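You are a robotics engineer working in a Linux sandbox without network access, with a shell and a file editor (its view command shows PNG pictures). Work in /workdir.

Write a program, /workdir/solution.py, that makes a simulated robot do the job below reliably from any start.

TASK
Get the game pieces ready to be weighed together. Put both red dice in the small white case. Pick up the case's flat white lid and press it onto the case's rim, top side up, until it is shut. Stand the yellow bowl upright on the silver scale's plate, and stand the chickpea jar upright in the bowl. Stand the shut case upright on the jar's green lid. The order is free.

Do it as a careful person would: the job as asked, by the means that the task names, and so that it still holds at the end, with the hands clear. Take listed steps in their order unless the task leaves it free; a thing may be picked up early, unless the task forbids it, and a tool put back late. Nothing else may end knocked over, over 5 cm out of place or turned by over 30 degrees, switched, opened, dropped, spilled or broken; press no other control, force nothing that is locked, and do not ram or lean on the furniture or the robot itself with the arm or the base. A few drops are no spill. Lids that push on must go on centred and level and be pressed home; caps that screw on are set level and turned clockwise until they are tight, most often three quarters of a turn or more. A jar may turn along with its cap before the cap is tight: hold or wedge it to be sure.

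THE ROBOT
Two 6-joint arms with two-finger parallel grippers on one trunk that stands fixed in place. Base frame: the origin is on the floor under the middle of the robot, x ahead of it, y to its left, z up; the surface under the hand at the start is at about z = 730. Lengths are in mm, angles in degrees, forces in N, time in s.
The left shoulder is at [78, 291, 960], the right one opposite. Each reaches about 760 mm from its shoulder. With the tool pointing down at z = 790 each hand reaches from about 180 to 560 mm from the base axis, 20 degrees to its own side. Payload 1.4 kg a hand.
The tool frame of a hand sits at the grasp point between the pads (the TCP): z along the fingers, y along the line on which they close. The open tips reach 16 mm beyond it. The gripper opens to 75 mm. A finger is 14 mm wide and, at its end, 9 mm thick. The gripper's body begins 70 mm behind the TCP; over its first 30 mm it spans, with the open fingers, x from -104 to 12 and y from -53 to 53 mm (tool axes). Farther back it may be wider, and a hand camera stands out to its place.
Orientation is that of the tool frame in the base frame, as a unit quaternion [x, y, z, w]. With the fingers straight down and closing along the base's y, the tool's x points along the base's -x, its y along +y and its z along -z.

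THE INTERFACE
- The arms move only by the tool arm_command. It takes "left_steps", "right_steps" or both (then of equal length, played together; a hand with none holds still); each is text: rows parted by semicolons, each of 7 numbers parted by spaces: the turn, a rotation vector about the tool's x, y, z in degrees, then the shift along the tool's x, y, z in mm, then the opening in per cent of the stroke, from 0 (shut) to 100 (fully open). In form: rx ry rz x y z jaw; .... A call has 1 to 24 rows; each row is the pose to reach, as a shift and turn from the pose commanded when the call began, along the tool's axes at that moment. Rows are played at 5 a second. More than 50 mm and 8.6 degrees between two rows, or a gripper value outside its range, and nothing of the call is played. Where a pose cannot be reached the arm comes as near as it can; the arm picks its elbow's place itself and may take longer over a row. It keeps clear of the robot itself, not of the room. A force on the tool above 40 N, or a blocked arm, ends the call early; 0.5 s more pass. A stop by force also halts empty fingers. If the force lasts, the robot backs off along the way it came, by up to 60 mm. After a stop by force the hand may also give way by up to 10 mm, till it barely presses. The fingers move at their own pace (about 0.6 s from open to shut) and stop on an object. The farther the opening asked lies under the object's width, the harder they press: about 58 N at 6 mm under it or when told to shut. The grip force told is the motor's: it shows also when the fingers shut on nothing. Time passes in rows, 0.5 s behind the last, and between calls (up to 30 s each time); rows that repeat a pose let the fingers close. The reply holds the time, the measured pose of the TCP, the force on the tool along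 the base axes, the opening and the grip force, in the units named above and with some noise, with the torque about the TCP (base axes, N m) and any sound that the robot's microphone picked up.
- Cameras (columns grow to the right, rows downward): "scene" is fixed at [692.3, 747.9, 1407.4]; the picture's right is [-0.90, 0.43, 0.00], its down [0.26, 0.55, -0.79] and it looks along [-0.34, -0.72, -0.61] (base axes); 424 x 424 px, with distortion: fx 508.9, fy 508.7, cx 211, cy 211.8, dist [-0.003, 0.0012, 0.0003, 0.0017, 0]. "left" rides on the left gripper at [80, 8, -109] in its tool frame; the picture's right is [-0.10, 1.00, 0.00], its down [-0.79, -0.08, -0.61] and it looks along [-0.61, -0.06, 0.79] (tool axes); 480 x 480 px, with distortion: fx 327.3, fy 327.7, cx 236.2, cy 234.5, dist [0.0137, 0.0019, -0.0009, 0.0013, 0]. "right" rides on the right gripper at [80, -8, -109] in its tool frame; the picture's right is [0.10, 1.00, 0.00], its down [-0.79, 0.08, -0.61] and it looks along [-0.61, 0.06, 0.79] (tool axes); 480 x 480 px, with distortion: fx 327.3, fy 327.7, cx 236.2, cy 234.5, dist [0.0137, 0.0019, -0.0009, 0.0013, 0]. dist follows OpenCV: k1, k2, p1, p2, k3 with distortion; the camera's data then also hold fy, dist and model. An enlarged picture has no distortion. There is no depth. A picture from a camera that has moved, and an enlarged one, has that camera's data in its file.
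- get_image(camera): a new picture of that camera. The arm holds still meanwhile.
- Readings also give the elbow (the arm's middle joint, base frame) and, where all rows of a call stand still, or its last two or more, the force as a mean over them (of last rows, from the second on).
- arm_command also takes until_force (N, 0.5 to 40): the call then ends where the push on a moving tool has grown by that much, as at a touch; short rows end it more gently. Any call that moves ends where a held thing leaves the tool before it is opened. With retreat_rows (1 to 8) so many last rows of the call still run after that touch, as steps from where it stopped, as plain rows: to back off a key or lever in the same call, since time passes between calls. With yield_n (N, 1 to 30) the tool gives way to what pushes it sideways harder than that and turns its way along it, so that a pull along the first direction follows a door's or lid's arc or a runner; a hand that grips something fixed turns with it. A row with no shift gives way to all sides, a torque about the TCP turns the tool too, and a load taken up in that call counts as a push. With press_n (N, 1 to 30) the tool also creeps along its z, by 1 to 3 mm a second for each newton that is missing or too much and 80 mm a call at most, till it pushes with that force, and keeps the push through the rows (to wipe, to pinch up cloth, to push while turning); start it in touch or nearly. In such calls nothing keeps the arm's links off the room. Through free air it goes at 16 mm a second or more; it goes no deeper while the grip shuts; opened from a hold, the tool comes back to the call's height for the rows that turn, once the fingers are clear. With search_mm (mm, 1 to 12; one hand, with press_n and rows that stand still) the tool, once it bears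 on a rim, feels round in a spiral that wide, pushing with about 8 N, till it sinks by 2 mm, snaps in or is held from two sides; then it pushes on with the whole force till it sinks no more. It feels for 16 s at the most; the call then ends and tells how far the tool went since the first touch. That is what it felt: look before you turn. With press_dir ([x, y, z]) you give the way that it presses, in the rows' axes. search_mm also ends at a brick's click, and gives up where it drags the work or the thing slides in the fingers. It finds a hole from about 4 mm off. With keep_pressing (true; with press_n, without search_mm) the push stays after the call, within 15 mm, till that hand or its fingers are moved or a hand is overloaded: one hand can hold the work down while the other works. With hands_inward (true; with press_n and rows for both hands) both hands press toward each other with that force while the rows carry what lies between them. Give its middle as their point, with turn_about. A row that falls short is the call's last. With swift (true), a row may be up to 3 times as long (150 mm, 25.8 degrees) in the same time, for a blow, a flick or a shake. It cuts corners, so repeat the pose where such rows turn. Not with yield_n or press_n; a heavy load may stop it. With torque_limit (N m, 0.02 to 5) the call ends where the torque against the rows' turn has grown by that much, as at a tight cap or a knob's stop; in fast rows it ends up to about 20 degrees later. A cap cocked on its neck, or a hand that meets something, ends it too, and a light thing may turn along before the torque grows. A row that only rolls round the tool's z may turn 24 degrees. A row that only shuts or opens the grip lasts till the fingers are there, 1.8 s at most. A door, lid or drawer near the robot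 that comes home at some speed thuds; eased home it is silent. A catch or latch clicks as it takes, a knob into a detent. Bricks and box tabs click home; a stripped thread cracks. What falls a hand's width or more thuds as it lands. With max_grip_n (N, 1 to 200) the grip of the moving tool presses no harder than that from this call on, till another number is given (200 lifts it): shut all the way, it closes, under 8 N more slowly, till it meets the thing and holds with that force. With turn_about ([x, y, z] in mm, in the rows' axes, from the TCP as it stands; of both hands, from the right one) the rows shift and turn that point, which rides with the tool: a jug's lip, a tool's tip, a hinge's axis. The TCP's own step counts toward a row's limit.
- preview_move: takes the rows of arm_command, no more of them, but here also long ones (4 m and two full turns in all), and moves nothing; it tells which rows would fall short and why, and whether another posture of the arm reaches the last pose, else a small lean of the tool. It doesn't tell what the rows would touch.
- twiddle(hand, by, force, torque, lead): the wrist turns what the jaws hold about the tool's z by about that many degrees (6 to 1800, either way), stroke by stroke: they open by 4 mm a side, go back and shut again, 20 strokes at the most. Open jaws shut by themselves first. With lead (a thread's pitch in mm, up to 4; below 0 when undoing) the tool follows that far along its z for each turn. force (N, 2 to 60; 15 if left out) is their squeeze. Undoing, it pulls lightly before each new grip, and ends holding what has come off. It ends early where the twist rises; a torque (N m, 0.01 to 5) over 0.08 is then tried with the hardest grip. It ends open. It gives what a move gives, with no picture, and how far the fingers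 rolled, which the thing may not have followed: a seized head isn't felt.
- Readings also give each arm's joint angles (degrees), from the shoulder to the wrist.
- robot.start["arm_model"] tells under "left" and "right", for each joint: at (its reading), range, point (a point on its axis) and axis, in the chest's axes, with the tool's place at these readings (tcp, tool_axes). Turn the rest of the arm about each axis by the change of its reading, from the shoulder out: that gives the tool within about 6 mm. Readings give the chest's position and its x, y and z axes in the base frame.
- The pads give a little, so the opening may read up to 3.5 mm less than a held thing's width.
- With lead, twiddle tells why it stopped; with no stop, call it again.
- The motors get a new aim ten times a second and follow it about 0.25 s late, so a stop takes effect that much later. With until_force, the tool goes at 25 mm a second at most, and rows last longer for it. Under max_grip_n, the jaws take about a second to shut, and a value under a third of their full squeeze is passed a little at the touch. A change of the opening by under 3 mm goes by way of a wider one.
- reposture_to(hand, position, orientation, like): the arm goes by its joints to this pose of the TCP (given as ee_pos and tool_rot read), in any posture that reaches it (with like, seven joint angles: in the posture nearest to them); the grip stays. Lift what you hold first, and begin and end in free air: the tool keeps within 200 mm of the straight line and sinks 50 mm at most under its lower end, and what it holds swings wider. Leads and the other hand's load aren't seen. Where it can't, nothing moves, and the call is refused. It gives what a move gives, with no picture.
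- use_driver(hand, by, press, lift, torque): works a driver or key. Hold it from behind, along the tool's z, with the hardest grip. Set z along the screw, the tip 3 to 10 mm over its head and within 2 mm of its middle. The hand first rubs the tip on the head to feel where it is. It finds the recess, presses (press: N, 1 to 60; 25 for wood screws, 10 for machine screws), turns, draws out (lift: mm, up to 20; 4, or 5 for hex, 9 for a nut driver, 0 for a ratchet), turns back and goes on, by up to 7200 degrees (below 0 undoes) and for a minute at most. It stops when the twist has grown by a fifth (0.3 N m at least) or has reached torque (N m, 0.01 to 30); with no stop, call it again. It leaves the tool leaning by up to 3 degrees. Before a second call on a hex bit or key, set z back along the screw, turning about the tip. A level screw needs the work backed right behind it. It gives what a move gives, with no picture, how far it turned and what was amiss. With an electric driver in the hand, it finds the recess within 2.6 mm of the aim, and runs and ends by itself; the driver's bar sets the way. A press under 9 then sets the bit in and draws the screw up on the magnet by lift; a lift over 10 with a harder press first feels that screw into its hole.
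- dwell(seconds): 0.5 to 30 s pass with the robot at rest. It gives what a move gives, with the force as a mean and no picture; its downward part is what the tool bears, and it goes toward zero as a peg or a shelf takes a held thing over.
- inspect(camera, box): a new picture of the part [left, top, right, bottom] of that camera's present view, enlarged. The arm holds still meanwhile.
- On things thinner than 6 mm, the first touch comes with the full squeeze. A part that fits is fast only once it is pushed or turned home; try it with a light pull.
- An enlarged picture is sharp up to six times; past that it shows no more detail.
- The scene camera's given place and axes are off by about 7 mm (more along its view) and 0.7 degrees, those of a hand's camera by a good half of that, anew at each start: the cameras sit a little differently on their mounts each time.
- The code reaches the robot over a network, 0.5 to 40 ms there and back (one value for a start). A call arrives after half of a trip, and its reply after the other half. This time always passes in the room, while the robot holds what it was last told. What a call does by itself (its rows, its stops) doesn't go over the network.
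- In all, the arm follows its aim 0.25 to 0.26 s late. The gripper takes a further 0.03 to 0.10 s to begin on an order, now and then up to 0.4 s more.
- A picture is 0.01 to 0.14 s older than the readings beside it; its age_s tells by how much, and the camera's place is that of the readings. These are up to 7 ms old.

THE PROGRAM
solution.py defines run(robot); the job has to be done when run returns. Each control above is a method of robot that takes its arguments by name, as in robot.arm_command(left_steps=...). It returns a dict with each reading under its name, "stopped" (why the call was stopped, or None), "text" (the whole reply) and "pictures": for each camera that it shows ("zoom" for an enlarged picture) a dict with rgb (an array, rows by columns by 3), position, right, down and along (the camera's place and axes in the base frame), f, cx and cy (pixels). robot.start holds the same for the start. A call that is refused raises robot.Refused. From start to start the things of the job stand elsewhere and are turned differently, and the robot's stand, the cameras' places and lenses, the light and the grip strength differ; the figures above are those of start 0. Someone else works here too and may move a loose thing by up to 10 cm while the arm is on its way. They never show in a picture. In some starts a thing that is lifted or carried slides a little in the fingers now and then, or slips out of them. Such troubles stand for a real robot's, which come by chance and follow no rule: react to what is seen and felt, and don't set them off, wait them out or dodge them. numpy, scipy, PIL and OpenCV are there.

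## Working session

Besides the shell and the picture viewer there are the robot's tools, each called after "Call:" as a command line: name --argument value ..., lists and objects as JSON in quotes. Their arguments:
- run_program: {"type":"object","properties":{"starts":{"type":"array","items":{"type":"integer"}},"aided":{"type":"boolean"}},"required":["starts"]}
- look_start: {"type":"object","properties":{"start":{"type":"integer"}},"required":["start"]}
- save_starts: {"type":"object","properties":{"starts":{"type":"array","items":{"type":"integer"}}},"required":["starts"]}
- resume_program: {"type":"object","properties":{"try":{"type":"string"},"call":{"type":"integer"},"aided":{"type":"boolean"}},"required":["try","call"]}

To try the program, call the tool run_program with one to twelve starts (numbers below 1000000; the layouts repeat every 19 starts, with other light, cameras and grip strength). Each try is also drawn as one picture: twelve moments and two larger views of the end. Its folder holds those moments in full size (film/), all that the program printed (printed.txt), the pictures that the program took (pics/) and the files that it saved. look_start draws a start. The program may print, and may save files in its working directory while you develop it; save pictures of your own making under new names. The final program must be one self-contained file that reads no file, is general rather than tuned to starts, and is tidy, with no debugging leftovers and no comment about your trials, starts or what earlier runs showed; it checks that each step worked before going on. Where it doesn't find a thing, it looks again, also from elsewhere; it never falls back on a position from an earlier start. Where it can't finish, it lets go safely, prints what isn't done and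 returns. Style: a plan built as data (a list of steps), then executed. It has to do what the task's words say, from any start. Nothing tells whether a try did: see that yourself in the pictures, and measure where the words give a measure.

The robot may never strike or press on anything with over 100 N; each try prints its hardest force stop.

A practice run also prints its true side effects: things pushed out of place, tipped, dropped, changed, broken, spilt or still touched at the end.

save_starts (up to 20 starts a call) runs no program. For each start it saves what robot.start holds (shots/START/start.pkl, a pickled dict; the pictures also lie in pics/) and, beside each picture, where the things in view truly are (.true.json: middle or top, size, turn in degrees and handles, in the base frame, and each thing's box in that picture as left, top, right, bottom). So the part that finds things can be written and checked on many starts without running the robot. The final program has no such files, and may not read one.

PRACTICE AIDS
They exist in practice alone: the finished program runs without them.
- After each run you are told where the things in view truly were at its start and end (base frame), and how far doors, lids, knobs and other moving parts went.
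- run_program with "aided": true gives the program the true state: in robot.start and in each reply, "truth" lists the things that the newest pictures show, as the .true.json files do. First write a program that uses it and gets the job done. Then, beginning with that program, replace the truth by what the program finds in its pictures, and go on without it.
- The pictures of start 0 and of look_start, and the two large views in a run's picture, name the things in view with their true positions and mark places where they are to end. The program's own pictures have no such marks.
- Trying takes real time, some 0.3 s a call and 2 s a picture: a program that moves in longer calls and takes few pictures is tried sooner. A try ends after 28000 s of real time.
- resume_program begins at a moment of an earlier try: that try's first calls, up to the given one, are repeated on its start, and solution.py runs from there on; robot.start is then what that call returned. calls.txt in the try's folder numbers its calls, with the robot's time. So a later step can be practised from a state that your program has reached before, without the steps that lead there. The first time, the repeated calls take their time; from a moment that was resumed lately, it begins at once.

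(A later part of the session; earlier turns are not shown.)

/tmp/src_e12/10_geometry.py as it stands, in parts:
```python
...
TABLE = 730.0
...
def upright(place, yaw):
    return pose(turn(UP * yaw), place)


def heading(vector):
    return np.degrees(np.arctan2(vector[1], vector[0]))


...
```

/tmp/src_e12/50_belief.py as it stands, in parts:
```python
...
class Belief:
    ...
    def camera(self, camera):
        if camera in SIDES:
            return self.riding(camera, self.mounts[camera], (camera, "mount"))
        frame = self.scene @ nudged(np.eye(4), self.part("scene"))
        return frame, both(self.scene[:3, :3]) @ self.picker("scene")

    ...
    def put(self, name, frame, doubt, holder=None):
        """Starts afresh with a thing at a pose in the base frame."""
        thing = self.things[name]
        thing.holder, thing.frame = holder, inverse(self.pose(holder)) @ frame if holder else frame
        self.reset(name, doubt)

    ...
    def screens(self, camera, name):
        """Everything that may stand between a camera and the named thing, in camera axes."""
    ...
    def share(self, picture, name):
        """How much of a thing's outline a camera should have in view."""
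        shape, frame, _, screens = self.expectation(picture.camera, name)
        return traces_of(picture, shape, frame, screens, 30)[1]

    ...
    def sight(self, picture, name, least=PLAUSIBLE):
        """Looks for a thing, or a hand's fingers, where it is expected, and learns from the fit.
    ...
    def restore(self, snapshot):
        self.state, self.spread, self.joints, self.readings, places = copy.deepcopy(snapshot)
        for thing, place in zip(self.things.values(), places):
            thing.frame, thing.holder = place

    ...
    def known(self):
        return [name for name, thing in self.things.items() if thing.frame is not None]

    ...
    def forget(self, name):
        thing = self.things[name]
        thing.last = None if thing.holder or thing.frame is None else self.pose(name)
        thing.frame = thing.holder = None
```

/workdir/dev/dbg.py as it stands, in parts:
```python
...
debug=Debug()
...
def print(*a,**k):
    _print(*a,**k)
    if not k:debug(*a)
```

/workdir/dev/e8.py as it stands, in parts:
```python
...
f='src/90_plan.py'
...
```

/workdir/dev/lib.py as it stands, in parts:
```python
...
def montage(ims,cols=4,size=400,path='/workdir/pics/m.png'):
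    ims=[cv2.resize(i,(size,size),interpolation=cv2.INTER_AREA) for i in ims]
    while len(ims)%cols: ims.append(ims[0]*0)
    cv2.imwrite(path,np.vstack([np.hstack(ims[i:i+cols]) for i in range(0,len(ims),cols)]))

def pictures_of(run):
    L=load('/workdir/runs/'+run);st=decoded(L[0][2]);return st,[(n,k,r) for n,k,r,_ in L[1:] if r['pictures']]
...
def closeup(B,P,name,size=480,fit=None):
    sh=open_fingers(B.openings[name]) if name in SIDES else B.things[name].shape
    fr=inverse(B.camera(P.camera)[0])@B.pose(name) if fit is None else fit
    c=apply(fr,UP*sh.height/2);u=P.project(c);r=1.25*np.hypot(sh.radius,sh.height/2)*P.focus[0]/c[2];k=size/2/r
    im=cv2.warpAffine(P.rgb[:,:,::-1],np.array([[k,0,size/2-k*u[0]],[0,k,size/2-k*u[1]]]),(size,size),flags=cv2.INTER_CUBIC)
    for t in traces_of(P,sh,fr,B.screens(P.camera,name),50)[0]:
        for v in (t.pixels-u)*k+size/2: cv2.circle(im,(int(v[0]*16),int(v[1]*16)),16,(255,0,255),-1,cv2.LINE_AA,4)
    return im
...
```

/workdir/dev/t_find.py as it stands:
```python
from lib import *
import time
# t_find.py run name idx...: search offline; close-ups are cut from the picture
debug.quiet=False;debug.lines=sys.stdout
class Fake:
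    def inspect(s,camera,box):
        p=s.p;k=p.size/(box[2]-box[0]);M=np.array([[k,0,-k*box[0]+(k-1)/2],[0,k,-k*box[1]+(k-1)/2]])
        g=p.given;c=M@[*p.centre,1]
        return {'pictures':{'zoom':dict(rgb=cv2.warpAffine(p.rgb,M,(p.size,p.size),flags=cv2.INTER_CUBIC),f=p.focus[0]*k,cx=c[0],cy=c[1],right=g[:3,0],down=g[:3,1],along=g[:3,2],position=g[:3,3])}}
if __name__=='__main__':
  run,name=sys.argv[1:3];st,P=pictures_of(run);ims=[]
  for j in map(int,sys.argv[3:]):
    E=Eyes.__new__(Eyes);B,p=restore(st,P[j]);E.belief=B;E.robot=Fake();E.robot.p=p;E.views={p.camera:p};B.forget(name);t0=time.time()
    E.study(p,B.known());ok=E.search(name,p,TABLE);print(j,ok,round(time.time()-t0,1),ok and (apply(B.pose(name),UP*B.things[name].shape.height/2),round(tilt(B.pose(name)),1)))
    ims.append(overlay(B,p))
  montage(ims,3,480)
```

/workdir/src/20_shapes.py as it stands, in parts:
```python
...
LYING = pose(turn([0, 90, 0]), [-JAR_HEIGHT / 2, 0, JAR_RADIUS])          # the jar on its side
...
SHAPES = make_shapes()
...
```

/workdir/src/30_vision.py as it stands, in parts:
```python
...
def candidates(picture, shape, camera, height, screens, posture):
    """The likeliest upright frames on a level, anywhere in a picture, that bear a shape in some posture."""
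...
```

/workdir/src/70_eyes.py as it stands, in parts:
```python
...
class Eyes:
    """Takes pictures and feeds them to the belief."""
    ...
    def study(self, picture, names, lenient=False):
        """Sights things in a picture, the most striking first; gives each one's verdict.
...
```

```bash
cd /workdir; cat src/50_belief.py
```

```text
# ---------------------------------------------------------------- what is known, and how well

SCENE_DOUBT = [4.5, 4.5, 9, 0.5, 0.5, 0.5]          # both in the camera's axes
MOUNT_DOUBT = [2.5, 2.5, 5.5, 0.3, 0.3, 0.3]
BASE_DOUBT = [3.5, 3.5, 3.5, 0.3, 0.6, 0.1]
JOINT_DOUBT = [0.6, 0.8, 0.8, 2.5, 1.7, 2.4]
SAG_DOUBT = [0.001, 0.07, 0.1, 0.4, 0.4, 0.4]
PLAY_DOUBT = np.array([0.3, 0.3, 0.3, 0.5, 0.5, 0.5])
ARM_DOUBTS = {"base": BASE_DOUBT, "offset": JOINT_DOUBT, "sag": SAG_DOUBT, "play": PLAY_DOUBT}
TABLE_MIDDLE = np.array([400, 240, TABLE + 60])
PLAUSIBLE, CERTAIN, STRIKING = 0.5, 0.62, 0.72          # shares of a shape's edge points that a picture must bear out
STANDING = np.array([1, 1, 0.01, 0.01, 0.01, 1])


class Thing:
    """A thing's pose is in the base frame, or in the tool frame of the hand that holds it."""

    def __init__(self, kind):
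        self.kind, self.frame, self.holder = kind, None, None
        self.last, self.plausible = None, PLAUSIBLE

    @property
    def shape(self):
        return SHAPES[self.kind]


class Belief:
    """A Kalman filter over the cameras' mounts, the joints' reading errors and the things' poses."""

    def __init__(self, start, things):
        self.things = {name: Thing(kind) for name, kind in things.items()}
        self.chains = {side: Chain(start, side) for side in SIDES}
        doubts = {"scene": SCENE_DOUBT, **{name: np.zeros(6) for name in things}}
        for side in SIDES:
            doubts.update({(side, part): doubt for part, doubt in {"mount": MOUNT_DOUBT, **ARM_DOUBTS}.items()})
        self.slots = {key: slice(6 * i, 6 * i + 6) for i, key in enumerate(doubts)}
        self.state = np.zeros(6 * len(doubts))
        self.spread = np.diag(np.concatenate(list(doubts.values())) ** 2.0)
        self.footings = {side: self.footing(side) for side in SIDES}
        self.joints, self.readings, self.openings = {}, {}, {}
        self.payloads = dict.fromkeys(SIDES, 0.0)
        self.read(start)
        self.scene = Picture("scene", start["pictures"]["scene"]).given
        self.mounts = {side: inverse(self.readings[side]) @ Picture(side, start["pictures"][side]).given
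                       for side in SIDES}
        for side, mount in self.mounts.items():
            slot, axes = self.slots[side, "mount"], both(mount[:3, :3])
            self.spread[slot, slot] = axes @ self.spread[slot, slot] @ axes.T

    def read(self, reply):
        """Takes in a reply's readings; the joints' play is partly forgotten as they move."""
        for side, chain in self.chains.items():
            joints = np.array(reply[side + "_joint angles"])[MOVING]
            reading = pose(Rotation.from_quat(reply[side + "_tool_rot"]).as_matrix(), reply[side + "_ee_pos"])
            if side in self.joints:
                if np.abs(twist_between(reading, self.readings[side])).max() < 0.25:
                    joints, reading = self.joints[side], self.readings[side]
                moved = np.abs(joints - self.joints[side])
                kept = np.exp(-(moved + 0.3 * moved.max()) / 25)
                slot = self.slots[side, "play"]
                self.state[slot] *= kept
                self.spread[slot] *= kept[:, None]
                self.spread[:, slot] *= kept
                self.spread[slot, slot] += np.diag(PLAY_DOUBT ** 2 * (1 - kept ** 2))
            self.joints[side], self.readings[side] = joints, reading
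            self.openings[side] = reply[side + "_gripper_width"]

    def part(self, key):
        return self.state[self.slots[key]]

    def picker(self, key):
        result = np.zeros((6, len(self.state)))
        result[:, self.slots[key]] = np.eye(6)
        return result

    def joint_errors(self, side, joints):
        """The matrix that gives the true joint angles less the read ones from the state."""
        load = self.chains[side].torques(joints, self.payloads[side])
        return (self.picker((side, "offset")) + self.picker((side, "play"))
                + load[:, None] * self.picker((side, "sag")))

    def footing(self, side):
        """The twist of a whole arm per unit of the state.

        The readings are taken to be about right in the middle of the table, whatever the joints' offsets.
        """
        chain = self.chains[side]
        slope = chain.jacobian(chain.solve(tool_pose(TABLE_MIDDLE * [1, SIDES[side], 1], 0, 90)))
        slope[3:] = 0
        return self.picker((side, "base")) - slope @ self.picker((side, "offset"))

    def hand_at(self, side, reading, joints):
        """The true pose of a tool at some reading, and its twist per unit of the state."""
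        chain, errors = self.chains[side], self.joint_errors(side, joints)
        true = joints + errors @ self.state
        frame = nudged(reading, twist_between(chain.pose(joints), chain.pose(true)))
        slope = lever(frame[:3, 3] - TABLE_MIDDLE * [1, SIDES[side], 1]) @ self.footings[side]
        return nudged(frame, slope @ self.state), slope + chain.jacobian(true) @ errors

    def hand(self, side):
        return self.hand_at(side, self.readings[side], self.joints[side])

    def reading_for(self, side, frame):
        """What the motors read when the tool is truly at this pose."""
        reading = frame
        for _ in range(3):
            joints = self.chains[side].solve(reading, stretch=True)
            reading = nudged(reading, twist_between(self.hand_at(side, reading, joints)[0], frame))
        return reading

    def riding(self, side, local, key):
        hand, slope = self.hand(side)
        frame = hand @ nudged(local, self.part(key))
        return frame, lever(frame[:3, 3] - hand[:3, 3]) @ slope + both(hand[:3, :3]) @ self.picker(key)

    def camera(self, camera):
        if camera in SIDES:
            return self.riding(camera, self.mounts[camera], (camera, "mount"))
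        frame = self.scene @ nudged(np.eye(4), self.part("scene"))
        return frame, both(self.scene[:3, :3]) @ self.picker("scene")

    def target(self, name):
        if name in SIDES:
            return self.hand(name)
        thing = self.things[name]
        if thing.holder:
            return self.riding(thing.holder, thing.frame, name)
        return nudged(thing.frame, self.part(name)), self.picker(name)

    def pose(self, name):
        return self.target(name)[0]

    def relation(self, origin, target):
        """One located frame in the axes of another, with its twist per unit of the state."""
        (base, base_slope), (frame, slope) = origin, target
        slope = both(base[:3, :3].T) @ (slope - lever(frame[:3, 3] - base[:3, 3]) @ base_slope)
        return inverse(base) @ frame, slope

    def reset(self, key, doubt):
        slot = self.slots[key]
        self.state[slot] = self.spread[slot] = self.spread[:, slot] = 0
        self.spread[slot, slot] = np.diag(np.square(doubt))

    def put(self, name, frame, doubt, holder=None):
        """Starts afresh with a thing at a pose in the base frame."""
        thing = self.things[name]
        thing.holder, thing.frame = holder, inverse(self.pose(holder)) @ frame if holder else frame
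        self.reset(name, doubt)

    def unlearn(self, side):
        """Starts afresh with an arm's reading errors."""
        for part, doubt in ARM_DOUBTS.items():
            self.reset((side, part), doubt)

    def vagueness(self, camera, name):
        """By how many mm a thing may be off across a camera's view."""
        slope = self.relation(self.camera(camera), self.target(name))[1][:2]
        return np.sqrt(np.linalg.eigvalsh(slope @ self.spread @ slope.T)[-1])

    def loosen(self, name, doubt):
        slot = self.slots[name]
        self.spread[slot, slot] += np.diag(np.square(doubt))

    def correct(self, relation, measured, information):
        """Takes in a measured pose; `relation` gives the expected one for the present state."""
        prior = self.state.copy()
        for _ in range(3):
            expected, slope = relation()
            gain = self.spread @ slope.T @ np.linalg.solve(
                np.eye(6) + information @ slope @ self.spread @ slope.T, information)
            self.state = prior + gain @ (twist_between(expected, measured) + slope @ (self.state - prior))
        self.spread -= gain @ slope @ self.spread
        self.spread = (self.spread + self.spread.T) / 2

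    def touch(self, side, height):
        """Takes in that a hand's lowest fingertip rests on a level surface."""
        tips = np.vstack([(FINGER[0] + [0, self.openings[side] / 2, 0]) * [1, sign, 1] for sign in (-1, 1)])
        tip = pose(None, tips[apply(self.pose(side), tips)[:, 2].argmin()])

        def relation():
            hand, slope = self.hand(side)
            return hand @ tip, lever(hand[:3, :3] @ tip[:3, 3]) @ slope

        measured = relation()[0]
        debug("   touch", round(measured[2, 3] - height, 1))
        measured[2, 3] = height
        self.correct(relation, measured, np.diag([0, 0, 1 / 1.5 ** 2, 0, 0, 0]))

    def screens(self, camera, name):
        """Everything that may stand between a camera and the named thing, in camera axes."""
        view = inverse(self.camera(camera)[0])
        result = [Screen(view, BEAM_HULL, 0)]
        for other, thing in self.things.items():
            if other != name and thing.frame is not None:
                frame = view @ self.pose(other)
                if frame[2, 3] > -thing.shape.radius and not (other == "bowl" and self.in_bowl(name)):
                    result += [Screen(frame, planes, 1.0 if other == "scale" else -0.7) for planes in thing.shape.hulls]
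        for side, chain in self.chains.items():
            hand, own = view @ self.pose(side), side == camera
            held = name in self.things and self.things[name].holder == side
            if name != side:
                result += [Screen(hand @ pose(None, [0, sign * self.openings[side] / 2, 0]), planes,
                                  -1.0 if own or held else -4)
                           for sign, hulls in FINGER_HULLS.items() for planes in hulls]
            result.append(Screen(hand, PALM_HULL, -1 if own else -8))
            if not own:
                result += [Screen(hand, WRIST_HULL, -8), Screen(hand, CAMERA_HULL, -5)]
                _, axes, points = chain.forward(self.joints[side])
                for start, end in (points[1:3], points[2:4]):
                    along = (end - start) / norm(end - start)
                    link = pose(np.column_stack([np.cross(axes[1], along), axes[1], along]), start)
                    result.append(Screen(view @ link, LINK_HULL, -5))
        return result

    def in_bowl(self, name):
        if name not in self.known():
            return False
        place = (self.pose(name) - self.pose("bowl"))[:3, 3]
        return norm(place[:2]) < BOWL_RADIUS and 0 < place[2] < BOWL_HEIGHT

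    def expectation(self, camera, name):
        """A thing's shape and pose as a camera should see it, its slope, and what may hide it."""
        shape = open_fingers(self.openings[name]) if name in SIDES else self.things[name].shape
        return shape, *self.relation(self.camera(camera), self.target(name)), self.screens(camera, name)

    def share(self, picture, name):
        """How much of a thing's outline a camera should have in view."""
        shape, frame, _, screens = self.expectation(picture.camera, name)
        return traces_of(picture, shape, frame, screens, 30)[1]

    def spot(self, name, camera, frame, doubt):
        """Starts afresh with a thing that a camera shows on the ray toward this pose."""
        self.put(name, frame, [150, 150, *doubt[2:]])
        seen = inverse(self.camera(camera)[0]) @ frame
        ray, information = seen[:3, 3] / norm(seen[:3, 3]), np.zeros((6, 6))
        information[:3, :3] = (np.eye(3) - np.outer(ray, ray)) / doubt[0] ** 2
        self.correct(lambda: self.relation(self.camera(camera), self.target(name)), seen, information)

    def sight(self, picture, name, least=PLAUSIBLE):
        """Looks for a thing, or a hand's fingers, where it is expected, and learns from the fit.

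        Gives the fit's quality if it is there, 0 if it is not, None if too little of it is in view.
        """
        shape, frame, slope, screens = self.expectation(picture.camera, name)
        traces, share = traces_of(picture, shape, frame, screens, 30)
        if share < 0.25 or shape.radius * picture.focus[0] / norm(frame[:3, 3]) < 7:
            return None
        per_mm = np.r_[1e-4 + 0.5 / picture.focus, 0.004 + 4 / shape.radius ** 2]
        floor = np.r_[[0.1, 0.1, 0.4] + norm(frame[:3, 3]) * per_mm, np.full(3, 0.25 + 12 / shape.radius)]
        aim = both(Rotation.align_vectors([frame[:3, 3] / norm(frame[:3, 3])], [UP])[0].as_matrix())
        floor = aim @ np.diag((shape.roughness * floor) ** 2) @ aim.T
        spread = slope @ self.spread @ slope.T
        fits = [fit_shape(picture, shape, shifted(frame, UP * depth), spread + floor, screens)
                for depth in ((0, -6, 6, -12, 12) if name in SIDES else (0,))]
        fit = max(filter(None, fits), key=lambda fit: fit.quality, default=None)
        debug.last = fit, share, -1
        if fit is None or fit.count < 12 or fit.quality * min(1, fit.share / (0.7 * share)) < least:
            return 0.0 if share > 0.5 else None
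        information = np.linalg.solve(np.eye(6) + fit.information @ floor, fit.information)
        miss = twist_between(frame, fit.frame)
        strain = miss @ np.linalg.solve(np.eye(6) + information @ spread, information) @ miss
        debug.last = fit, share, strain
        if strain > 45:
            return 0.0
        self.correct(lambda: self.relation(self.camera(picture.camera), self.target(name)), fit.frame, information)
        return fit.quality

    def snapshot(self):
        return copy.deepcopy((self.state, self.spread, self.joints, self.readings,
                              [(thing.frame, thing.holder) for thing in self.things.values()]))

    def restore(self, snapshot):
        self.state, self.spread, self.joints, self.readings, places = copy.deepcopy(snapshot)
        for thing, place in zip(self.things.values(), places):
            thing.frame, thing.holder = place

    def suppose(self, side, frame):
        """Sets an arm as if it stood at a pose, to judge the view from there."""
        self.readings[side] = self.reading_for(side, frame)
        self.joints[side] = self.chains[side].solve(self.readings[side], stretch=True)

    def known(self):
        return [name for name, thing in self.things.items() if thing.frame is not None]

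    def standing(self):
        return [name for name in self.known() if not self.things[name].holder]

    def forget(self, name):
        thing = self.things[name]
        thing.last = None if thing.holder or thing.frame is None else self.pose(name)
        thing.frame = thing.holder = None
```

```bash
cd /workdir; cat src/60_arm.py src/40_chain.py
```

```text
# ---------------------------------------------------------------- moving an arm

FULL_OPENING = 75.0
SLANT = tool_pose([0, 0, 0], 0, 60)[:3, :3]
CLEAR_HEIGHT, SHOULDER_RADIUS = 1000.0, 105.0
RAISED_CHANGES = sorted(itertools.product([30, 60, *range(0, -200, -15)], [0, 10, 20, 30, 45]),
                        key=lambda change: abs(change[0]) + 8 * change[1])
SOUNDS = ("snap",)
LIGHT_GRIP = 9.0         # N, in which a heavy thing swivels
BEARING = 4.0            # N upward on the tool that friction alone does not give


class Trouble(Exception):
    """A move, a grip or a look did not go as planned."""


class Blocked(Trouble):
    """A step can't be done as things stand now."""


class Missing(Blocked):
    """A thing is to be seen from nowhere."""


class Room:
    """The table, the robot's beam and the things as obstacles for one hand and what it holds."""

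    def __init__(self, belief, opening, load=None, skip=()):
        self.points, self.margins = hand_skin(opening)
        if load is not None:
            shape, frame = load
            carried = apply(frame, np.vstack([edge.points[::3] for edge in shape.edges]))
            self.points = np.vstack([self.points, carried])
            self.margins = np.r_[self.margins, np.zeros(len(carried))]
        self.things = [(inverse(belief.pose(name)), thing.shape) for name, thing in belief.things.items()
                       if thing.frame is not None and not thing.holder and name not in skip]

    def clearance(self, points, margins):
        """How far some points keep from the things, beyond their margins."""
        least, margins = np.inf, np.broadcast_to(margins, len(points))
        for view, shape in self.things:
            local = apply(view, points)
            near = (np.hypot(local[:, 0], local[:, 1]) < shape.radius + 45) & (local[:, 2] < shape.height + 45)
            if near.any():
                for planes in shape.hulls:
                    outside = (local[near] @ planes[:, :3].T + planes[:, 3]).max(1)
                    least = min(least, (outside - margins[near]).min())
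        return least

    def gap(self, hand, slack=0.0):
        """The least gap left at this pose of the hand; the table's and the beam's count for `slack` more."""
        points = apply(hand, self.points)
        return min((points[:, 2] - TABLE - self.margins).min() + slack, beam_gap(points) + slack,
                   self.clearance(points, self.margins))


class Arm:
    """Brings one tool to true poses. `aim` is the pose last commanded, in the motors' own terms."""

    def __init__(self, robot, belief, side):
        self.robot, self.belief, self.side, self.chain = robot, belief, side, belief.chains[side]
        self.aim, self.opening, self.force = belief.readings[side], FULL_OPENING, np.zeros(3)
        self.load, self.heard, self.limits = None, [], {}

    def pose(self):
        return self.belief.pose(self.side)

    def width(self):
        return self.belief.openings[self.side]

    def holds(self, width):
        return abs(self.width() - width) < 5 and self.width() > 1.0

    def room(self, skip=()):
        load = None
        if self.load:
            load = self.belief.things[self.load].shape, inverse(self.pose()) @ self.belief.pose(self.load)
        return Room(self.belief, self.width(), load, skip)

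    def polar(self, frame):
        """A pose as reach, bearing, height, yaw off the bearing, and lean."""
        offset = frame[:3, 3] - self.chain.points[0]
        bearing, yaw = heading(offset), heading(frame[:3, 1]) - 90
        lean = unturn(turn(-UP * yaw) @ frame[:3, :3] @ SLANT.T)
        return np.r_[np.hypot(*offset[:2]), bearing, frame[2, 3], wrapped(yaw - bearing), lean]

    def framed(self, polar):
        reach, bearing, height, yaw = polar[:4]
        place = self.chain.points[0] + turn(UP * bearing) @ [reach, 0, 0]
        return pose(turn(UP * (bearing + yaw)) @ turn(polar[4:]) @ SLANT, [place[0], place[1], height])

    def leant(self, frame, angle):
        """The pose made less steep in the plane of the arm."""
        return nudged(frame, np.r_[0, 0, 0, turn(UP * heading(frame[:3, 3] - self.chain.points[0])) @ [0, -angle, 0]])

    def allows(self, joints, bend):
        """Whether the robot takes these angles with the elbow still bent by so many degrees, and other margins alike."""
        if joints is None or not bend < joints[2] < 160 or self.chain.room(joints) < bend / 4:
            return False
        outline = apply(self.chain.pose(joints), HAND_OUTLINE)
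        shoulder_gap = np.linalg.norm(outline - self.chain.points[0], axis=1).min() - SHOULDER_RADIUS
        return min(beam_gap(outline) - BEAM_MARGIN, shoulder_gap) > bend / 4

    def reaches(self, frame, bend=28):
        """Whether the tool gets to a true pose."""
        joints = self.chain.solve(shifted(frame, -self.belief.footings[self.side][:3] @ self.belief.state))
        return joints is not None and self.allows(joints - self.belief.part((self.side, "offset")), bend)

    def eased(self, aim):
        """An aim made just so much less steep as the wrist's range and a safely bent elbow demand.

        Near a straight elbow the joints' friction reads as a large force on the tool.
        """
        for angle in np.r_[np.arange(0, 4, 0.25), np.arange(4, 30, 0.75)]:
            joints = self.chain.solve(self.leant(aim, angle))
            if joints is not None and joints[2] > max(32 - 2 * angle, 24) and joints[3] < self.chain.range[3, 1] - 1:
                return self.leant(aim, angle)
        return aim

    def awkwardness(self, frame):
        reach, _, _, yaw = self.polar(frame)[:4]
        return (yaw / 22) ** 2 + (max(0, reach - 420) / 40) ** 2 / 2 + (max(0, 260 - reach) / 30) ** 2

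    def can_place(self, frame, rise, room, bend):
        above = shifted(frame, UP * rise * bend / 36)
        return self.reaches(frame, bend) and self.reaches(above, bend) and room.gap(frame, 10) > 5

    def between(self, start, end, step):
        """Poses from one to another that swing round the shoulder and keep a carried thing level."""
        first, last = self.polar(start), self.polar(end)
        change = last - first
        length = norm([change[0], np.radians(change[1]) * max(first[0], last[0]), change[2]])
        angle = abs(change[1] + change[3]) + norm(change[4:])
        count = int(max(length / step, angle / min(7.5, step / 4))) + 1
        return [self.framed(first + change * k / count) for k in range(1, count + 1)]

    def play(self, aims):
        way = [self.aim]
        for aim in aims:
            last, twist = way[-1], twist_between(way[-1], self.eased(aim))
            count = int(norm(twist[3:]) / 8) + 1
            way += [nudged(last, twist * k / count) for k in range(1, count + 1)]
        for first in range(1, len(way), 24):
            part = way[first:first + 24]
            steps = [inverse(self.aim) @ aim for aim in part]
            rows = [(*unturn(step[:3, :3]), *step[:3, 3], 100 * self.opening / FULL_OPENING) for step in steps]
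            text = ";".join(" ".join(f"{value:.2f}" for value in row) for row in rows)
            reply = self.robot.arm_command(**{self.side + "_steps": text}, **self.limits)
            self.belief.read(reply)
            self.aim, self.force = part[-1], np.array(reply[self.side + "_ft_force"])
            self.heard += [sound for sound in SOUNDS if sound in str(reply.get("heard"))]
            debug.heard(reply)
            if reply["stopped"] or "out of reach" in reply["text"]:
                self.aim = self.belief.readings[self.side]
                raise Trouble(reply["stopped"] or "a pose is out of reach")

    def nudge(self, twist, step=8, rests=1):
        count = int(max(norm(twist[:3]) / step, norm(twist[3:]) / min(7.5, step / 2))) + 1
        aims = [nudged(self.aim, twist * k / count) for k in range(1, count + 1)]
        self.play(aims + aims[-1:] * rests)

    def miss(self, goal):
        """The twist by which the reading has to change for the tool to be at a true pose."""
        return twist_between(self.belief.readings[self.side], self.belief.reading_for(self.side, goal))

    def borne(self, gap):
        """Whether something bears the tool; far above where it should, that takes a clearer force."""
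        return self.force[2] > BEARING * (2 if gap > 8 else 1)

    def settle(self, goal, tolerance, step=8):
        """Corrects the aim until the tool rests within some mm of a pose; tells whether it does."""
        gain = 1.0
        for _ in range(9):
            miss = self.miss(goal)
            if norm(miss[:3] * [1, 1, 0.7]) < tolerance and norm(miss[3:]) < 0.4 + 0.4 * tolerance:
                return True
            if miss[2] < 0 and self.borne(-miss[2]):
                return False
            self.nudge(miss * gain, step)
            gain = 0.8
        return False

    def grip(self, opening, light=False):
        rows = 2 + int(abs(opening - self.width()) / 25) + 5 * light
        self.limits = {"max_grip_n": LIGHT_GRIP} if light else dict.fromkeys(self.limits, 200)
        self.opening = opening
        self.play([self.aim] * rows)

    def free(self, corners, room, lane):
        """Whether a way through true poses keeps 20 mm clear; for a lane at each end, nearly as clear as that end."""
        ends = [(end[:3, 3], room.gap(end) - 3) for end in (self.pose(), corners[-1])]
        stops = [self.belief.readings[self.side]] + [self.belief.reading_for(self.side, corner) for corner in corners]
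        for start, end in zip(stops, stops[1:]):
            for aim in map(self.eased, self.between(start, end, 25)):
                joints = self.chain.solve(aim, stretch=True)
                frame = self.belief.hand_at(self.side, aim, joints)[0]
                wanted = min(20, *(gap + max(0, norm(frame[:3, 3] - place) - lane) / 5 for place, gap in ends))
                if room.gap(frame) < wanted or norm((aim - stops[0])[:3, 3]) > 30 and not self.allows(joints, 3):
                    return False
        return True

    def route(self, goal, room):
        """Corner poses of a free way to a pose: straight there, or else over the obstacles and round the beam."""
        start = self.pose()
        heights = [None, *np.arange(max(start[2, 3], goal[2, 3]), 1130, 25)]
        for lane, wide, height in itertools.product((0, 90), (False, True), heights):
            first, last = ([self.off_beam(end)] if wide else [] for end in (start, goal))
            over = [] if height is None else [self.raised(end, height) for end in first + last or (start, goal)]
            corners = first + over + last + [goal]
            if self.free(corners, room, lane):
                return corners
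        raise Blocked("there is no free way")

    def off_beam(self, frame):
        """The pose moved ahead so far that the hand can rise past the beam."""
        column = np.vstack([apply(frame, HAND_OUTLINE) + UP * height for height in (0, 40, 80)])
        ahead = next((ahead for ahead in range(0, 80, 10) if beam_gap(column + [ahead, 0, 0]) > 35), 80)
        return shifted(frame, [ahead, 0, 0])

    def raised(self, frame, height):
        """The pose at another height, drawn in, put out or less steep as far as the arm demands."""
        polar = self.polar(frame)
        polar[2] = height
        for reach, angle in RAISED_CHANGES:
            result = self.leant(self.framed(polar + reach * np.eye(7)[0]), angle)
            if self.reaches(result, 32):
                return result
        return self.framed(polar)

    def follow(self, corners):
        """Passes through true poses in free air, keeping the lead that makes up for a load's weight."""
        lead = twist_between(self.belief.readings[self.side], self.aim) * (self.belief.payloads[self.side] > 0.1)
        aims = [self.aim]
        for corner in corners:
            aim = nudged(self.belief.reading_for(self.side, corner), lead)
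            aims += self.between(aims[-1], aim, 28 if self.load else 45)
        self.play(aims[1:] + aims[-1:] * 2)

    def travel(self, goal):
        self.follow(self.route(goal, self.room()))

    def lower(self, goal):
        """Creeps down to a pose, correcting sideways, until it is there or something stops it."""
        gaps = [-self.miss(goal)[2]]
        while gaps[-1] > 0.7 and not self.borne(gaps[-1]) and len(gaps) < 25:
            if len(gaps) > 3 and gaps[-1] < 8 and gaps[-4] - gaps[-1] < 1.2:
                break
            step = 0.6 * self.miss(goal)
            step[2] = -np.clip(0.4 * gaps[-1], 2.5, 10)
            self.nudge(step, 4)
            gaps.append(-self.miss(goal)[2])
        debug("   lower", len(gaps), self.miss(goal), self.force)

    def bear(self, force, sound=None):
        """Presses straight down, harder and harder, up to a force or until a sound is heard."""
        start = self.belief.readings[self.side][2, 3]
        for _ in range(int(force / 2) + 6):
            if self.force[2] > force or sound in self.heard or self.belief.readings[self.side][2, 3] < start - 12:
                break
            aimed, lead = self.chain.solve(self.aim, True), self.chain.give(self.belief.joints[self.side], -2 * UP)
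            self.nudge(twist_between(self.chain.pose(aimed), self.chain.pose(aimed + lead)), 5)
        debug("   bear", _, round(start - self.belief.readings[self.side][2, 3], 1), self.force, self.heard)

    def relax(self):
        """Aims at the pose that the tool has, so that it springs nowhere when the fingers move."""
        self.nudge(twist_between(self.aim, self.belief.readings[self.side]), 10, 2)

    def lift_off(self):
        """Raises the fingertips just clear of what they touch."""
        self.relax()
        level = self.belief.readings[self.side]
        for _ in range(10):
            miss = twist_between(self.belief.readings[self.side], level)
            if miss[2] < -0.7:
                return
            self.nudge(np.r_[0.6 * miss[:2], 2.5, 0.6 * miss[3:]])

    def rise(self):
        """Goes straight up over all that stands on the table."""
        start = self.off_beam(self.pose())
        if start[2, 3] < CLEAR_HEIGHT - 20:
            self.follow([start] + [self.raised(start, z) for z in np.linspace(start[2, 3], CLEAR_HEIGHT, 4)[1:]])
# ---------------------------------------------------------------- kinematics

MOVING = [0, 1, 3, 4, 5, 6]
SPRINGS = np.array([80, 80, 80, 10, 10, 10])          # N m per radian


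def angle_about(axis, start, end):
    across = (axis[0] * (start[1] * end[2] - start[2] * end[1]) + axis[1] * (start[2] * end[0] - start[0] * end[2])
              + axis[2] * (start[0] * end[1] - start[1] * end[0]))
    return np.degrees(np.arctan2(across, start @ end - (start @ axis) * (end @ axis)))


class Chain:
    """An arm's joints: a turntable, three parallel hinges, a side swing and a roll."""

    def __init__(self, start, side):
        model, chest = start["arm_model"][side], np.array(start["chest position"])
        self.home, self.range = np.array(model["at"])[MOVING], np.array(model["range"])[MOVING]
        self.points, axes = np.array(model["point"])[MOVING] + chest, np.array(model["axis"])[MOVING]
        self.axes = axes / np.linalg.norm(axes, axis=1)[:, None]
        self.tool = pose(Rotation.from_matrix(np.array(model["tool_axes"]).T).as_matrix(), model["tcp"] + chest)
        self.wrist = self.points[5] + self.axes[5] * ((self.points[4] - self.points[5]) @ self.axes[5])

    def forward(self, joints):
        """The tool's pose, and each joint's axis and a point on it."""
        rotation, shift, axes, points = np.eye(3), np.zeros(3), [], []
        for axis, point, angle in zip(self.axes, self.points, joints - self.home):
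            axes.append(rotation @ axis)
            points.append(rotation @ point + shift)
            rotation = rotation @ turn(axis * angle)
            shift = points[-1] - rotation @ point
        return pose(rotation, shift) @ self.tool, np.array(axes), np.array(points)

    def pose(self, joints):
        return self.forward(joints)[0]

    def jacobian(self, joints):
        tool, axes, points = self.forward(joints)
        return np.vstack([np.radians(np.cross(axes, tool[:3, 3] - points)).T, axes.T])

    def solve(self, tool, stretch=False):
        """The joints for a pose of the tool; where the arm is too short, None or its full stretch."""
        axes, points, motion = self.axes, self.points, tool @ inverse(self.tool)
        wrist = apply(motion, self.wrist)
        base = angle_about(axes[0], self.wrist - points[0], wrist - points[0])
        back = turn(-base * axes[0])
        wrist, rotation = points[0] + back @ (wrist - points[0]), back @ motion[:3, :3]
        pointing, ahead = rotation @ axes[5], np.cross(axes[1], axes[4])
        ahead = ahead * np.sign(ahead @ axes[5])
        sideways = np.clip(pointing @ axes[1], -1, 1)
        swung = ahead * np.sqrt(1 - sideways ** 2) + axes[1] * sideways
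        swing, pitch = angle_about(axes[4], axes[5], swung), angle_about(axes[1], ahead, pointing)
        rest = (turn(pitch * axes[1]) @ turn(swing * axes[4])).T @ rotation
        roll = angle_about(axes[5], axes[4], rest @ axes[4])
        reach = wrist - turn(pitch * axes[1]) @ (self.wrist - points[3]) - points[1]
        upper, lower = points[2] - points[1], points[3] - points[2]
        cosine = (reach @ reach - upper @ upper - lower @ lower) / (2 * norm(upper) * norm(lower))
        if abs(cosine) > 1 and not stretch:
            return None
        bent = angle_about(axes[1], upper, lower)
        elbow = np.sign(bent) * np.degrees(np.arccos(np.clip(cosine, -1, 1))) - bent
        shoulder = angle_about(axes[1], upper + turn(elbow * axes[1]) @ lower, reach)
        joints = self.home + [base, shoulder, elbow, pitch - shoulder - elbow, swing, roll]
        middle = self.range.mean(1)
        return middle + (joints - middle + 180) % 360 - 180

    def room(self, joints):
        """Degrees left to the nearest end of a joint's range."""
        if joints is None:
            return -np.inf
        return min((joints - self.range[:, 0]).min(), (self.range[:, 1] - joints).min())

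    def give(self, joints, force):
        """How far the joints' aims have to lead for the tool to push with a force."""
        return np.degrees(np.degrees(self.jacobian(joints)[:3].T) @ force / 1000 / SPRINGS)

    def torques(self, joints, payload):
        """Gravity's torque on each joint in N m, from rough masses."""
        tool, axes, points = self.forward(joints)
        masses = [(2, points[2], 1.3), (3, points[3], 1.0), (5, points[5], 0.5),
                  (6, apply(tool, [-45, 0, -85]), 0.6), (6, tool[:3, 3], payload)]
        result = np.zeros(6)
        for carriers, place, mass in masses:
            arms = place - points[:carriers]
            result[:carriers] += 0.0098 * mass * (arms[:, 0] * axes[:carriers, 1] - arms[:, 1] * axes[:carriers, 0])
        return result
```

```bash
cd /workdir/dev; cat lib.py; cat dbg.py; cat rec.py; cat dg.sh; ls ../runs | tail -30
```

```text
import glob,sys,os
sys.path.insert(0,'/workdir/dev')
for f in sorted(glob.glob('/workdir/src/*.py')): exec(compile(open(f).read(),f,'exec'))
exec(open('/workdir/dev/dbg.py').read().split('_print=')[0]);debug.quiet=True
from rec import load,pic
import pickle
np.set_printoptions(precision=2,suppress=True,linewidth=170)
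NAMES={'small case':'case','small case lid':'lid','bowl':'bowl','chickpea jar lid':'jar','dice':'die','kitchen scale pan':'scale'}
ALL={'bowl':'bowl','jar':'jar','scale':'scale','die 1':'die','die 2':'die','case':'case','lid':'lid'}
def truth_poses(truth):
    out={}
    for t in truth:
        if t['name'] in NAMES:
            n=NAMES[t['name']];p=np.array(t.get('centre',t.get('top')),float);R=turn([0,0,t['yaw']]);p[2]=730
            if n=='scale':p=p-R@[0,17.5,0]
            if n=='die':n='die 2' if 'die 1' in out else 'die 1'
            out[n]=pose(R,p)
    return out
def decoded(r): return {**r,'pictures':{c:pic(p) for c,p in r['pictures'].items()}}
def overlay(B,P,names=None):
    im=P.rgb[:,:,::-1].copy()
    for n in names or [n for n,t in B.things.items() if t.frame is not None]:
        sh=open_fingers(B.openings[n]) if n in SIDES else B.things[n].shape
        fr=inverse(B.camera(P.camera)[0])@B.pose(n)
        for t in traces_of(P,sh,fr,B.screens(P.camera,n),60)[0]:
            for u in t.pixels: cv2.circle(im,(int(u[0]*16),int(u[1]*16)),10,(255,0,255),-1,cv2.LINE_AA,4)
    return im
def montage(ims,cols=4,size=400,path='/workdir/pics/m.png'):
    ims=[cv2.resize(i,(size,size),interpolation=cv2.INTER_AREA) for i in ims]
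    while len(ims)%cols: ims.append(ims[0]*0)
    cv2.imwrite(path,np.vstack([np.hstack(ims[i:i+cols]) for i in range(0,len(ims),cols)]))

def pictures_of(run):
    L=load('/workdir/runs/'+run);st=decoded(L[0][2]);return st,[(n,k,r) for n,k,r,_ in L[1:] if r['pictures']]
def restore(st,entry):
    n,k,r=entry;b=r['belief'];B=Belief(st,{n:t[0] for n,t in b['things'].items()})
    for key in ('state','spread'):setattr(B,key,b[key].copy())
    for key in ('joints','readings','openings','payloads'):setattr(B,key,dict(b[key]))
    for n,(kind,frame,holder) in b['things'].items():B.things[n].frame=frame;B.things[n].holder=holder
    return B,Picture(k['camera'],pic(list(r['pictures'].values())[0]))
def closeup(B,P,name,size=480,fit=None):
    sh=open_fingers(B.openings[name]) if name in SIDES else B.things[name].shape
    fr=inverse(B.camera(P.camera)[0])@B.pose(name) if fit is None else fit
    c=apply(fr,UP*sh.height/2);u=P.project(c);r=1.25*np.hypot(sh.radius,sh.height/2)*P.focus[0]/c[2];k=size/2/r
    im=cv2.warpAffine(P.rgb[:,:,::-1],np.array([[k,0,size/2-k*u[0]],[0,k,size/2-k*u[1]]]),(size,size),flags=cv2.INTER_CUBIC)
    for t in traces_of(P,sh,fr,B.screens(P.camera,name),50)[0]:
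        for v in (t.pixels-u)*k+size/2: cv2.circle(im,(int(v[0]*16),int(v[1]*16)),16,(255,0,255),-1,cv2.LINE_AA,4)
    return im
def job_at(run,j):
    """A Job with the belief logged at picture j, and no robot."""
    import types
    st,P=pictures_of(run);J=Job(types.SimpleNamespace(start=st));B,p=restore(st,P[j]);J.belief=J.eyes.belief=B
    for a in J.arms.values():a.belief=B;a.aim=B.readings[a.side]
    for n,t in B.things.items():
        if t.holder:J.working=J.arms[t.holder];J.working.load=n
        if t.frame is not None:J.ground.append(B.pose(n)[:2,3])
    return J
class Debug:
    robot=None;notes=[];last=(None,0,-1);quiet=False;lines=None
    def __call__(s,*a):
        if s.quiet:return
        if s.lines is None:s.lines=open('debug.txt','w')
        print(*a,file=s.lines,flush=True)
    def note(s,name,v):
        if v is not None:
            f,sh,st=s.last;s.notes.append(f"{name}{'+' if v else '-'}{f.quality if f else 0:.2f}/{sh:.1f}/{st:.0f}")
    def flush(s,p):
        s(f"   #{s.robot.count-1 if s.robot else 0} {p.camera[0]}",' '.join(s.notes));s.notes=[]
    def heard(s,r):
        if r.get('heard'):s('  HEARD',r['heard'])
    def stale(s):
        R=s.robot
        if R is None or 'truth' not in R.start:return
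        B=R.belief;key={'die':'dice','lid':'small case lid','case':'small case','jar':'chickpea jar','bowl':'bowl','scale':'kitchen scale'}
        tr=R._r.get_image(camera='scene')['truth']
        for n in B.known():
            c=[t for t in tr if t['name']==key[n.split()[0]]]
            if c:
                t=min(c,key=lambda t:norm(B.pose(n)[:2,3]-t['centre'][:2]));e=B.pose(n)[:2,3]-t['centre'][:2]
                if (norm(e)>25 and (len(c)==2 or 'die' not in n)) or t['tilt']>8 and 'die' not in n:s('   STALE',n,t['centre'],t['tilt'],e)
    def truth(s,*names):
        R=s.robot
        if R is None or 'truth' not in R.start:return
        B=R.belief;key={'die':'dice','lid':'small case lid','case':'small case','jar':'chickpea jar','bowl':'bowl','scale':'kitchen scale'}
        tr=R._r.get_image(camera='scene')['truth'];out=[]
        for n in names:
            for t in tr:
                if t['name']==key[n.split()[0]]:
                    e=''
                    if n in B.known():
                        f=B.pose(n);h={'jar':54,'case':35.3,'lid':5}.get(n,B.things[n].shape.height/2);e=apply(f,UP*h)-t['centre']
                        if norm(e)>40 and 'die' in n:continue
                        e=f"err {e.round(1)}"
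                    out.append(f"{n} {[int(v) for v in t['centre']]} yaw {t['yaw']:.0f} tilt {t['tilt']} {e}")
        s('   TRUTH',' | '.join(out))
debug=Debug()
_print=print
def print(*a,**k):
    _print(*a,**k)
    if not k:debug(*a)
import time, pickle, cv2, numpy as np
class Rec:
    """Development wrapper that logs every call."""
    def __init__(s,robot):
        s._r=robot; s.start=robot.start; s.Refused=robot.Refused; s.f=open('log.pkl','wb'); s.note=None; s.count=0; s.t0=time.time()
        s._dump('start',{},robot.start)
    def _dump(s,name,k,r):
        r=dict(r); r['pictures']={c:{**p,'rgb':cv2.imencode('.png',p['rgb'])[1]} for c,p in r.get('pictures',{}).items()}
        B=getattr(s,'belief',None)
        if B is not None and r['pictures']:
            r['belief']=dict(state=B.state,spread=B.spread.astype('f8'),joints=B.joints,readings=B.readings,openings=B.openings,payloads=B.payloads,things={n:(t.kind,t.frame,t.holder) for n,t in B.things.items()})
        pickle.dump((name,k,r,s.note),s.f); s.f.flush()
    def __getattr__(s,name):
        if name=='belief':return None
        def call(**k):
            if time.time()-s.t0>2400:raise SystemError('dev time limit')
            r=getattr(s._r,name)(**k); s.count+=bool(r['pictures']); s._dump(name,k,r); return r
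        return call
def load(path):
    out=[]
    with open(path+'/log.pkl','rb') as f:
        while True:
            try: out.append(pickle.load(f))
            except (EOFError,pickle.UnpicklingError): return out
def pic(p):
    return {**p,'rgb':cv2.imdecode(p['rgb'],1)}
#!/bin/bash
# dg.sh run [from-regex] [lines]
grep -v "^found\|search .*-0\.[0-9]*/[01]\.[0-9]/-1$" /workdir/runs/$1/debug.txt | awk -v p="${2:-put the}" '$0~p{f=1} f' | cut -c1-175 | head -${3:-70}
020_start53
020_start55
020_start56
020_start57
020_start58
020_start60
021_start76
021_start77
021_start78
021_start79
021_start80
021_start81
021_start82
021_start83
021_start84
021_start85
021_start86
021_start87
022_start1
022_start10
022_start12
022_start14
022_start16
022_start2
022_start3
022_start4
022_start5
022_start7
022_start8
022_start9
```

```bash
cd /workdir/dev; cat > t_ly.py <<'E'
from t_find import *
T={'022_start4':((439,-141),(395,-166)),'022_start9':((471,-277),(467,-228)),'022_start14':((520,-45),(480,-15))}
ims=[]
for run,js in eval(sys.argv[1]):
  st,P=pictures_of(run)
  for j in js:
    E=Eyes.__new__(Eyes);B,p=restore(st,P[j]);E.belief=B;E.robot=Fake();E.robot.p=p;E.views={p.camera:p};B.forget('jar')
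    E.study(p,B.known())
    m,c=map(np.array,T[run]);yaw=heading(c-m)
    eye=B.camera(p.camera)[0]
    cs=candidates(p,SHAPES['jar'],eye,TABLE,B.screens(p.camera,'jar'),POSTURES['jar'][1])
    print(run,j,p.camera,'true',m,round(yaw),[ (f[:2,3],round(heading(f[:3,0]))) for f in cs])
    B.put('jar',upright([*m,TABLE],yaw)@LYING,[10,10,2,1,1,9])
    if B.share(p,'jar')>0.2:
        ims.append(closeup(B,p,'jar'))
        print('  q',B.sight(p,'jar',0.1),debug.last[1:]);ims.append(closeup(B,p,'jar'))
montage(ims,4,360)
E
python3 t_ly.py "[('022_start4',[77]),('022_start9',[77]),('022_start14',[75])]" 2>&1 | grep -v "#"
```

```text
022_start4 77 scene true [ 439 -141] -150 [(array([ 445.14, -150.37]), 30), (array([588.57, 438.98]), 45), (array([739.18, 593.43]), 15)]
  q 0.7586206896551724 (np.float64(1.0), np.float64(1.0885599364828773))
022_start9 77 scene true [ 471 -277] 95 [(array([ 470.11, -275.47]), 90), (array([ 427.41, -101.39]), 180), (array([192.96,  99.55]), 120)]
  q 0.9565217391304348 (np.float64(0.9230769230769231), np.float64(0.9795848359022737))
022_start14 75 scene true [520 -45] 143 [(array([515.29, -45.58]), 150), (array([675.36, -98.12]), -135), (array([ 674.85, -456.1 ]), -135)]
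  q 0.8305084745762712 (np.float64(1.0), np.float64(2.653016118071244))
```

View /workdir/pics/m.png

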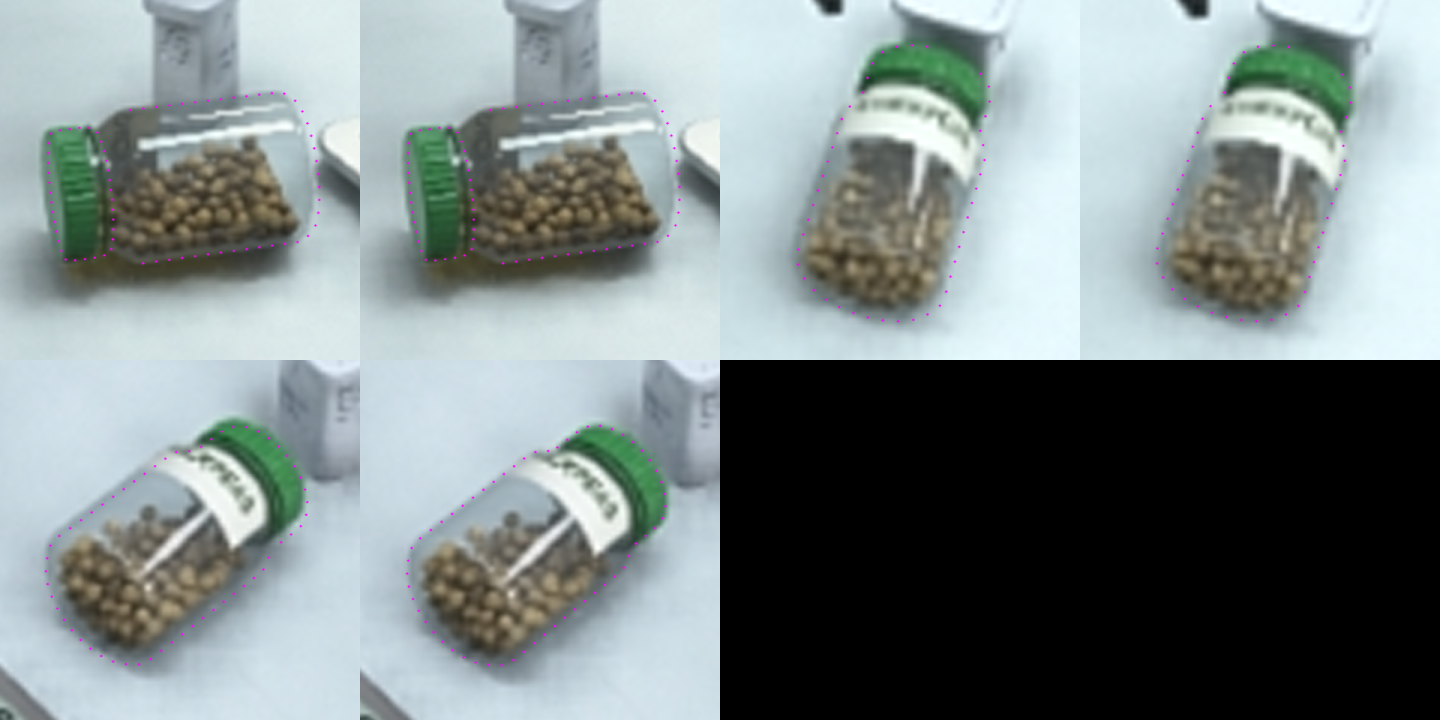

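```bash
cd /workdir/dev; python3 t_find.py 022_start9 jar 77 | cut -c1-150; python3 t_find.py 022_start14 jar 75 | cut -c1-150;  python3 t_find.py 022_start4 jar 77 | cut -c1-150
```

```text
   #0 s bowl-0.11/1.0/-1 case-0.20/1.0/-1 scale+0.87/0.9/4
   #0 s search jar-0.46/0.9/-1
   #0 s search jar-0.39/0.5/-1
   #0 s search jar-0.17/0.5/-1
   #0 s search jar-0.21/1.0/-1
   #0 s search jar-0.26/1.0/-1
77 False 10.9 False
   #0 s bowl-0.13/1.0/-1 case+0.70/1.0/1 scale+0.92/0.8/1
   #0 s search jar-0.10/0.5/-1
   #0 s search jar-0.20/1.0/-1
   #0 s search jar+0.52/1.0/1
   #0 s search jar-0.33/0.7/-1
   #0 s search jar-0.31/0.7/-1
   #0 s search jar-0.38/0.5/-1
   #0 s search jar-0.21/1.0/-1
75 False 13.5 False
   #0 s bowl-0.17/1.0/-1 case+0.75/1.0/0 scale+0.73/0.7/1
   #0 s search jar-0.32/1.0/-1
   #0 s search jar-0.14/1.0/-1
   #0 s search jar-0.26/1.0/-1
   #0 s search jar-0.19/0.9/-1
77 False 12.3 False
```

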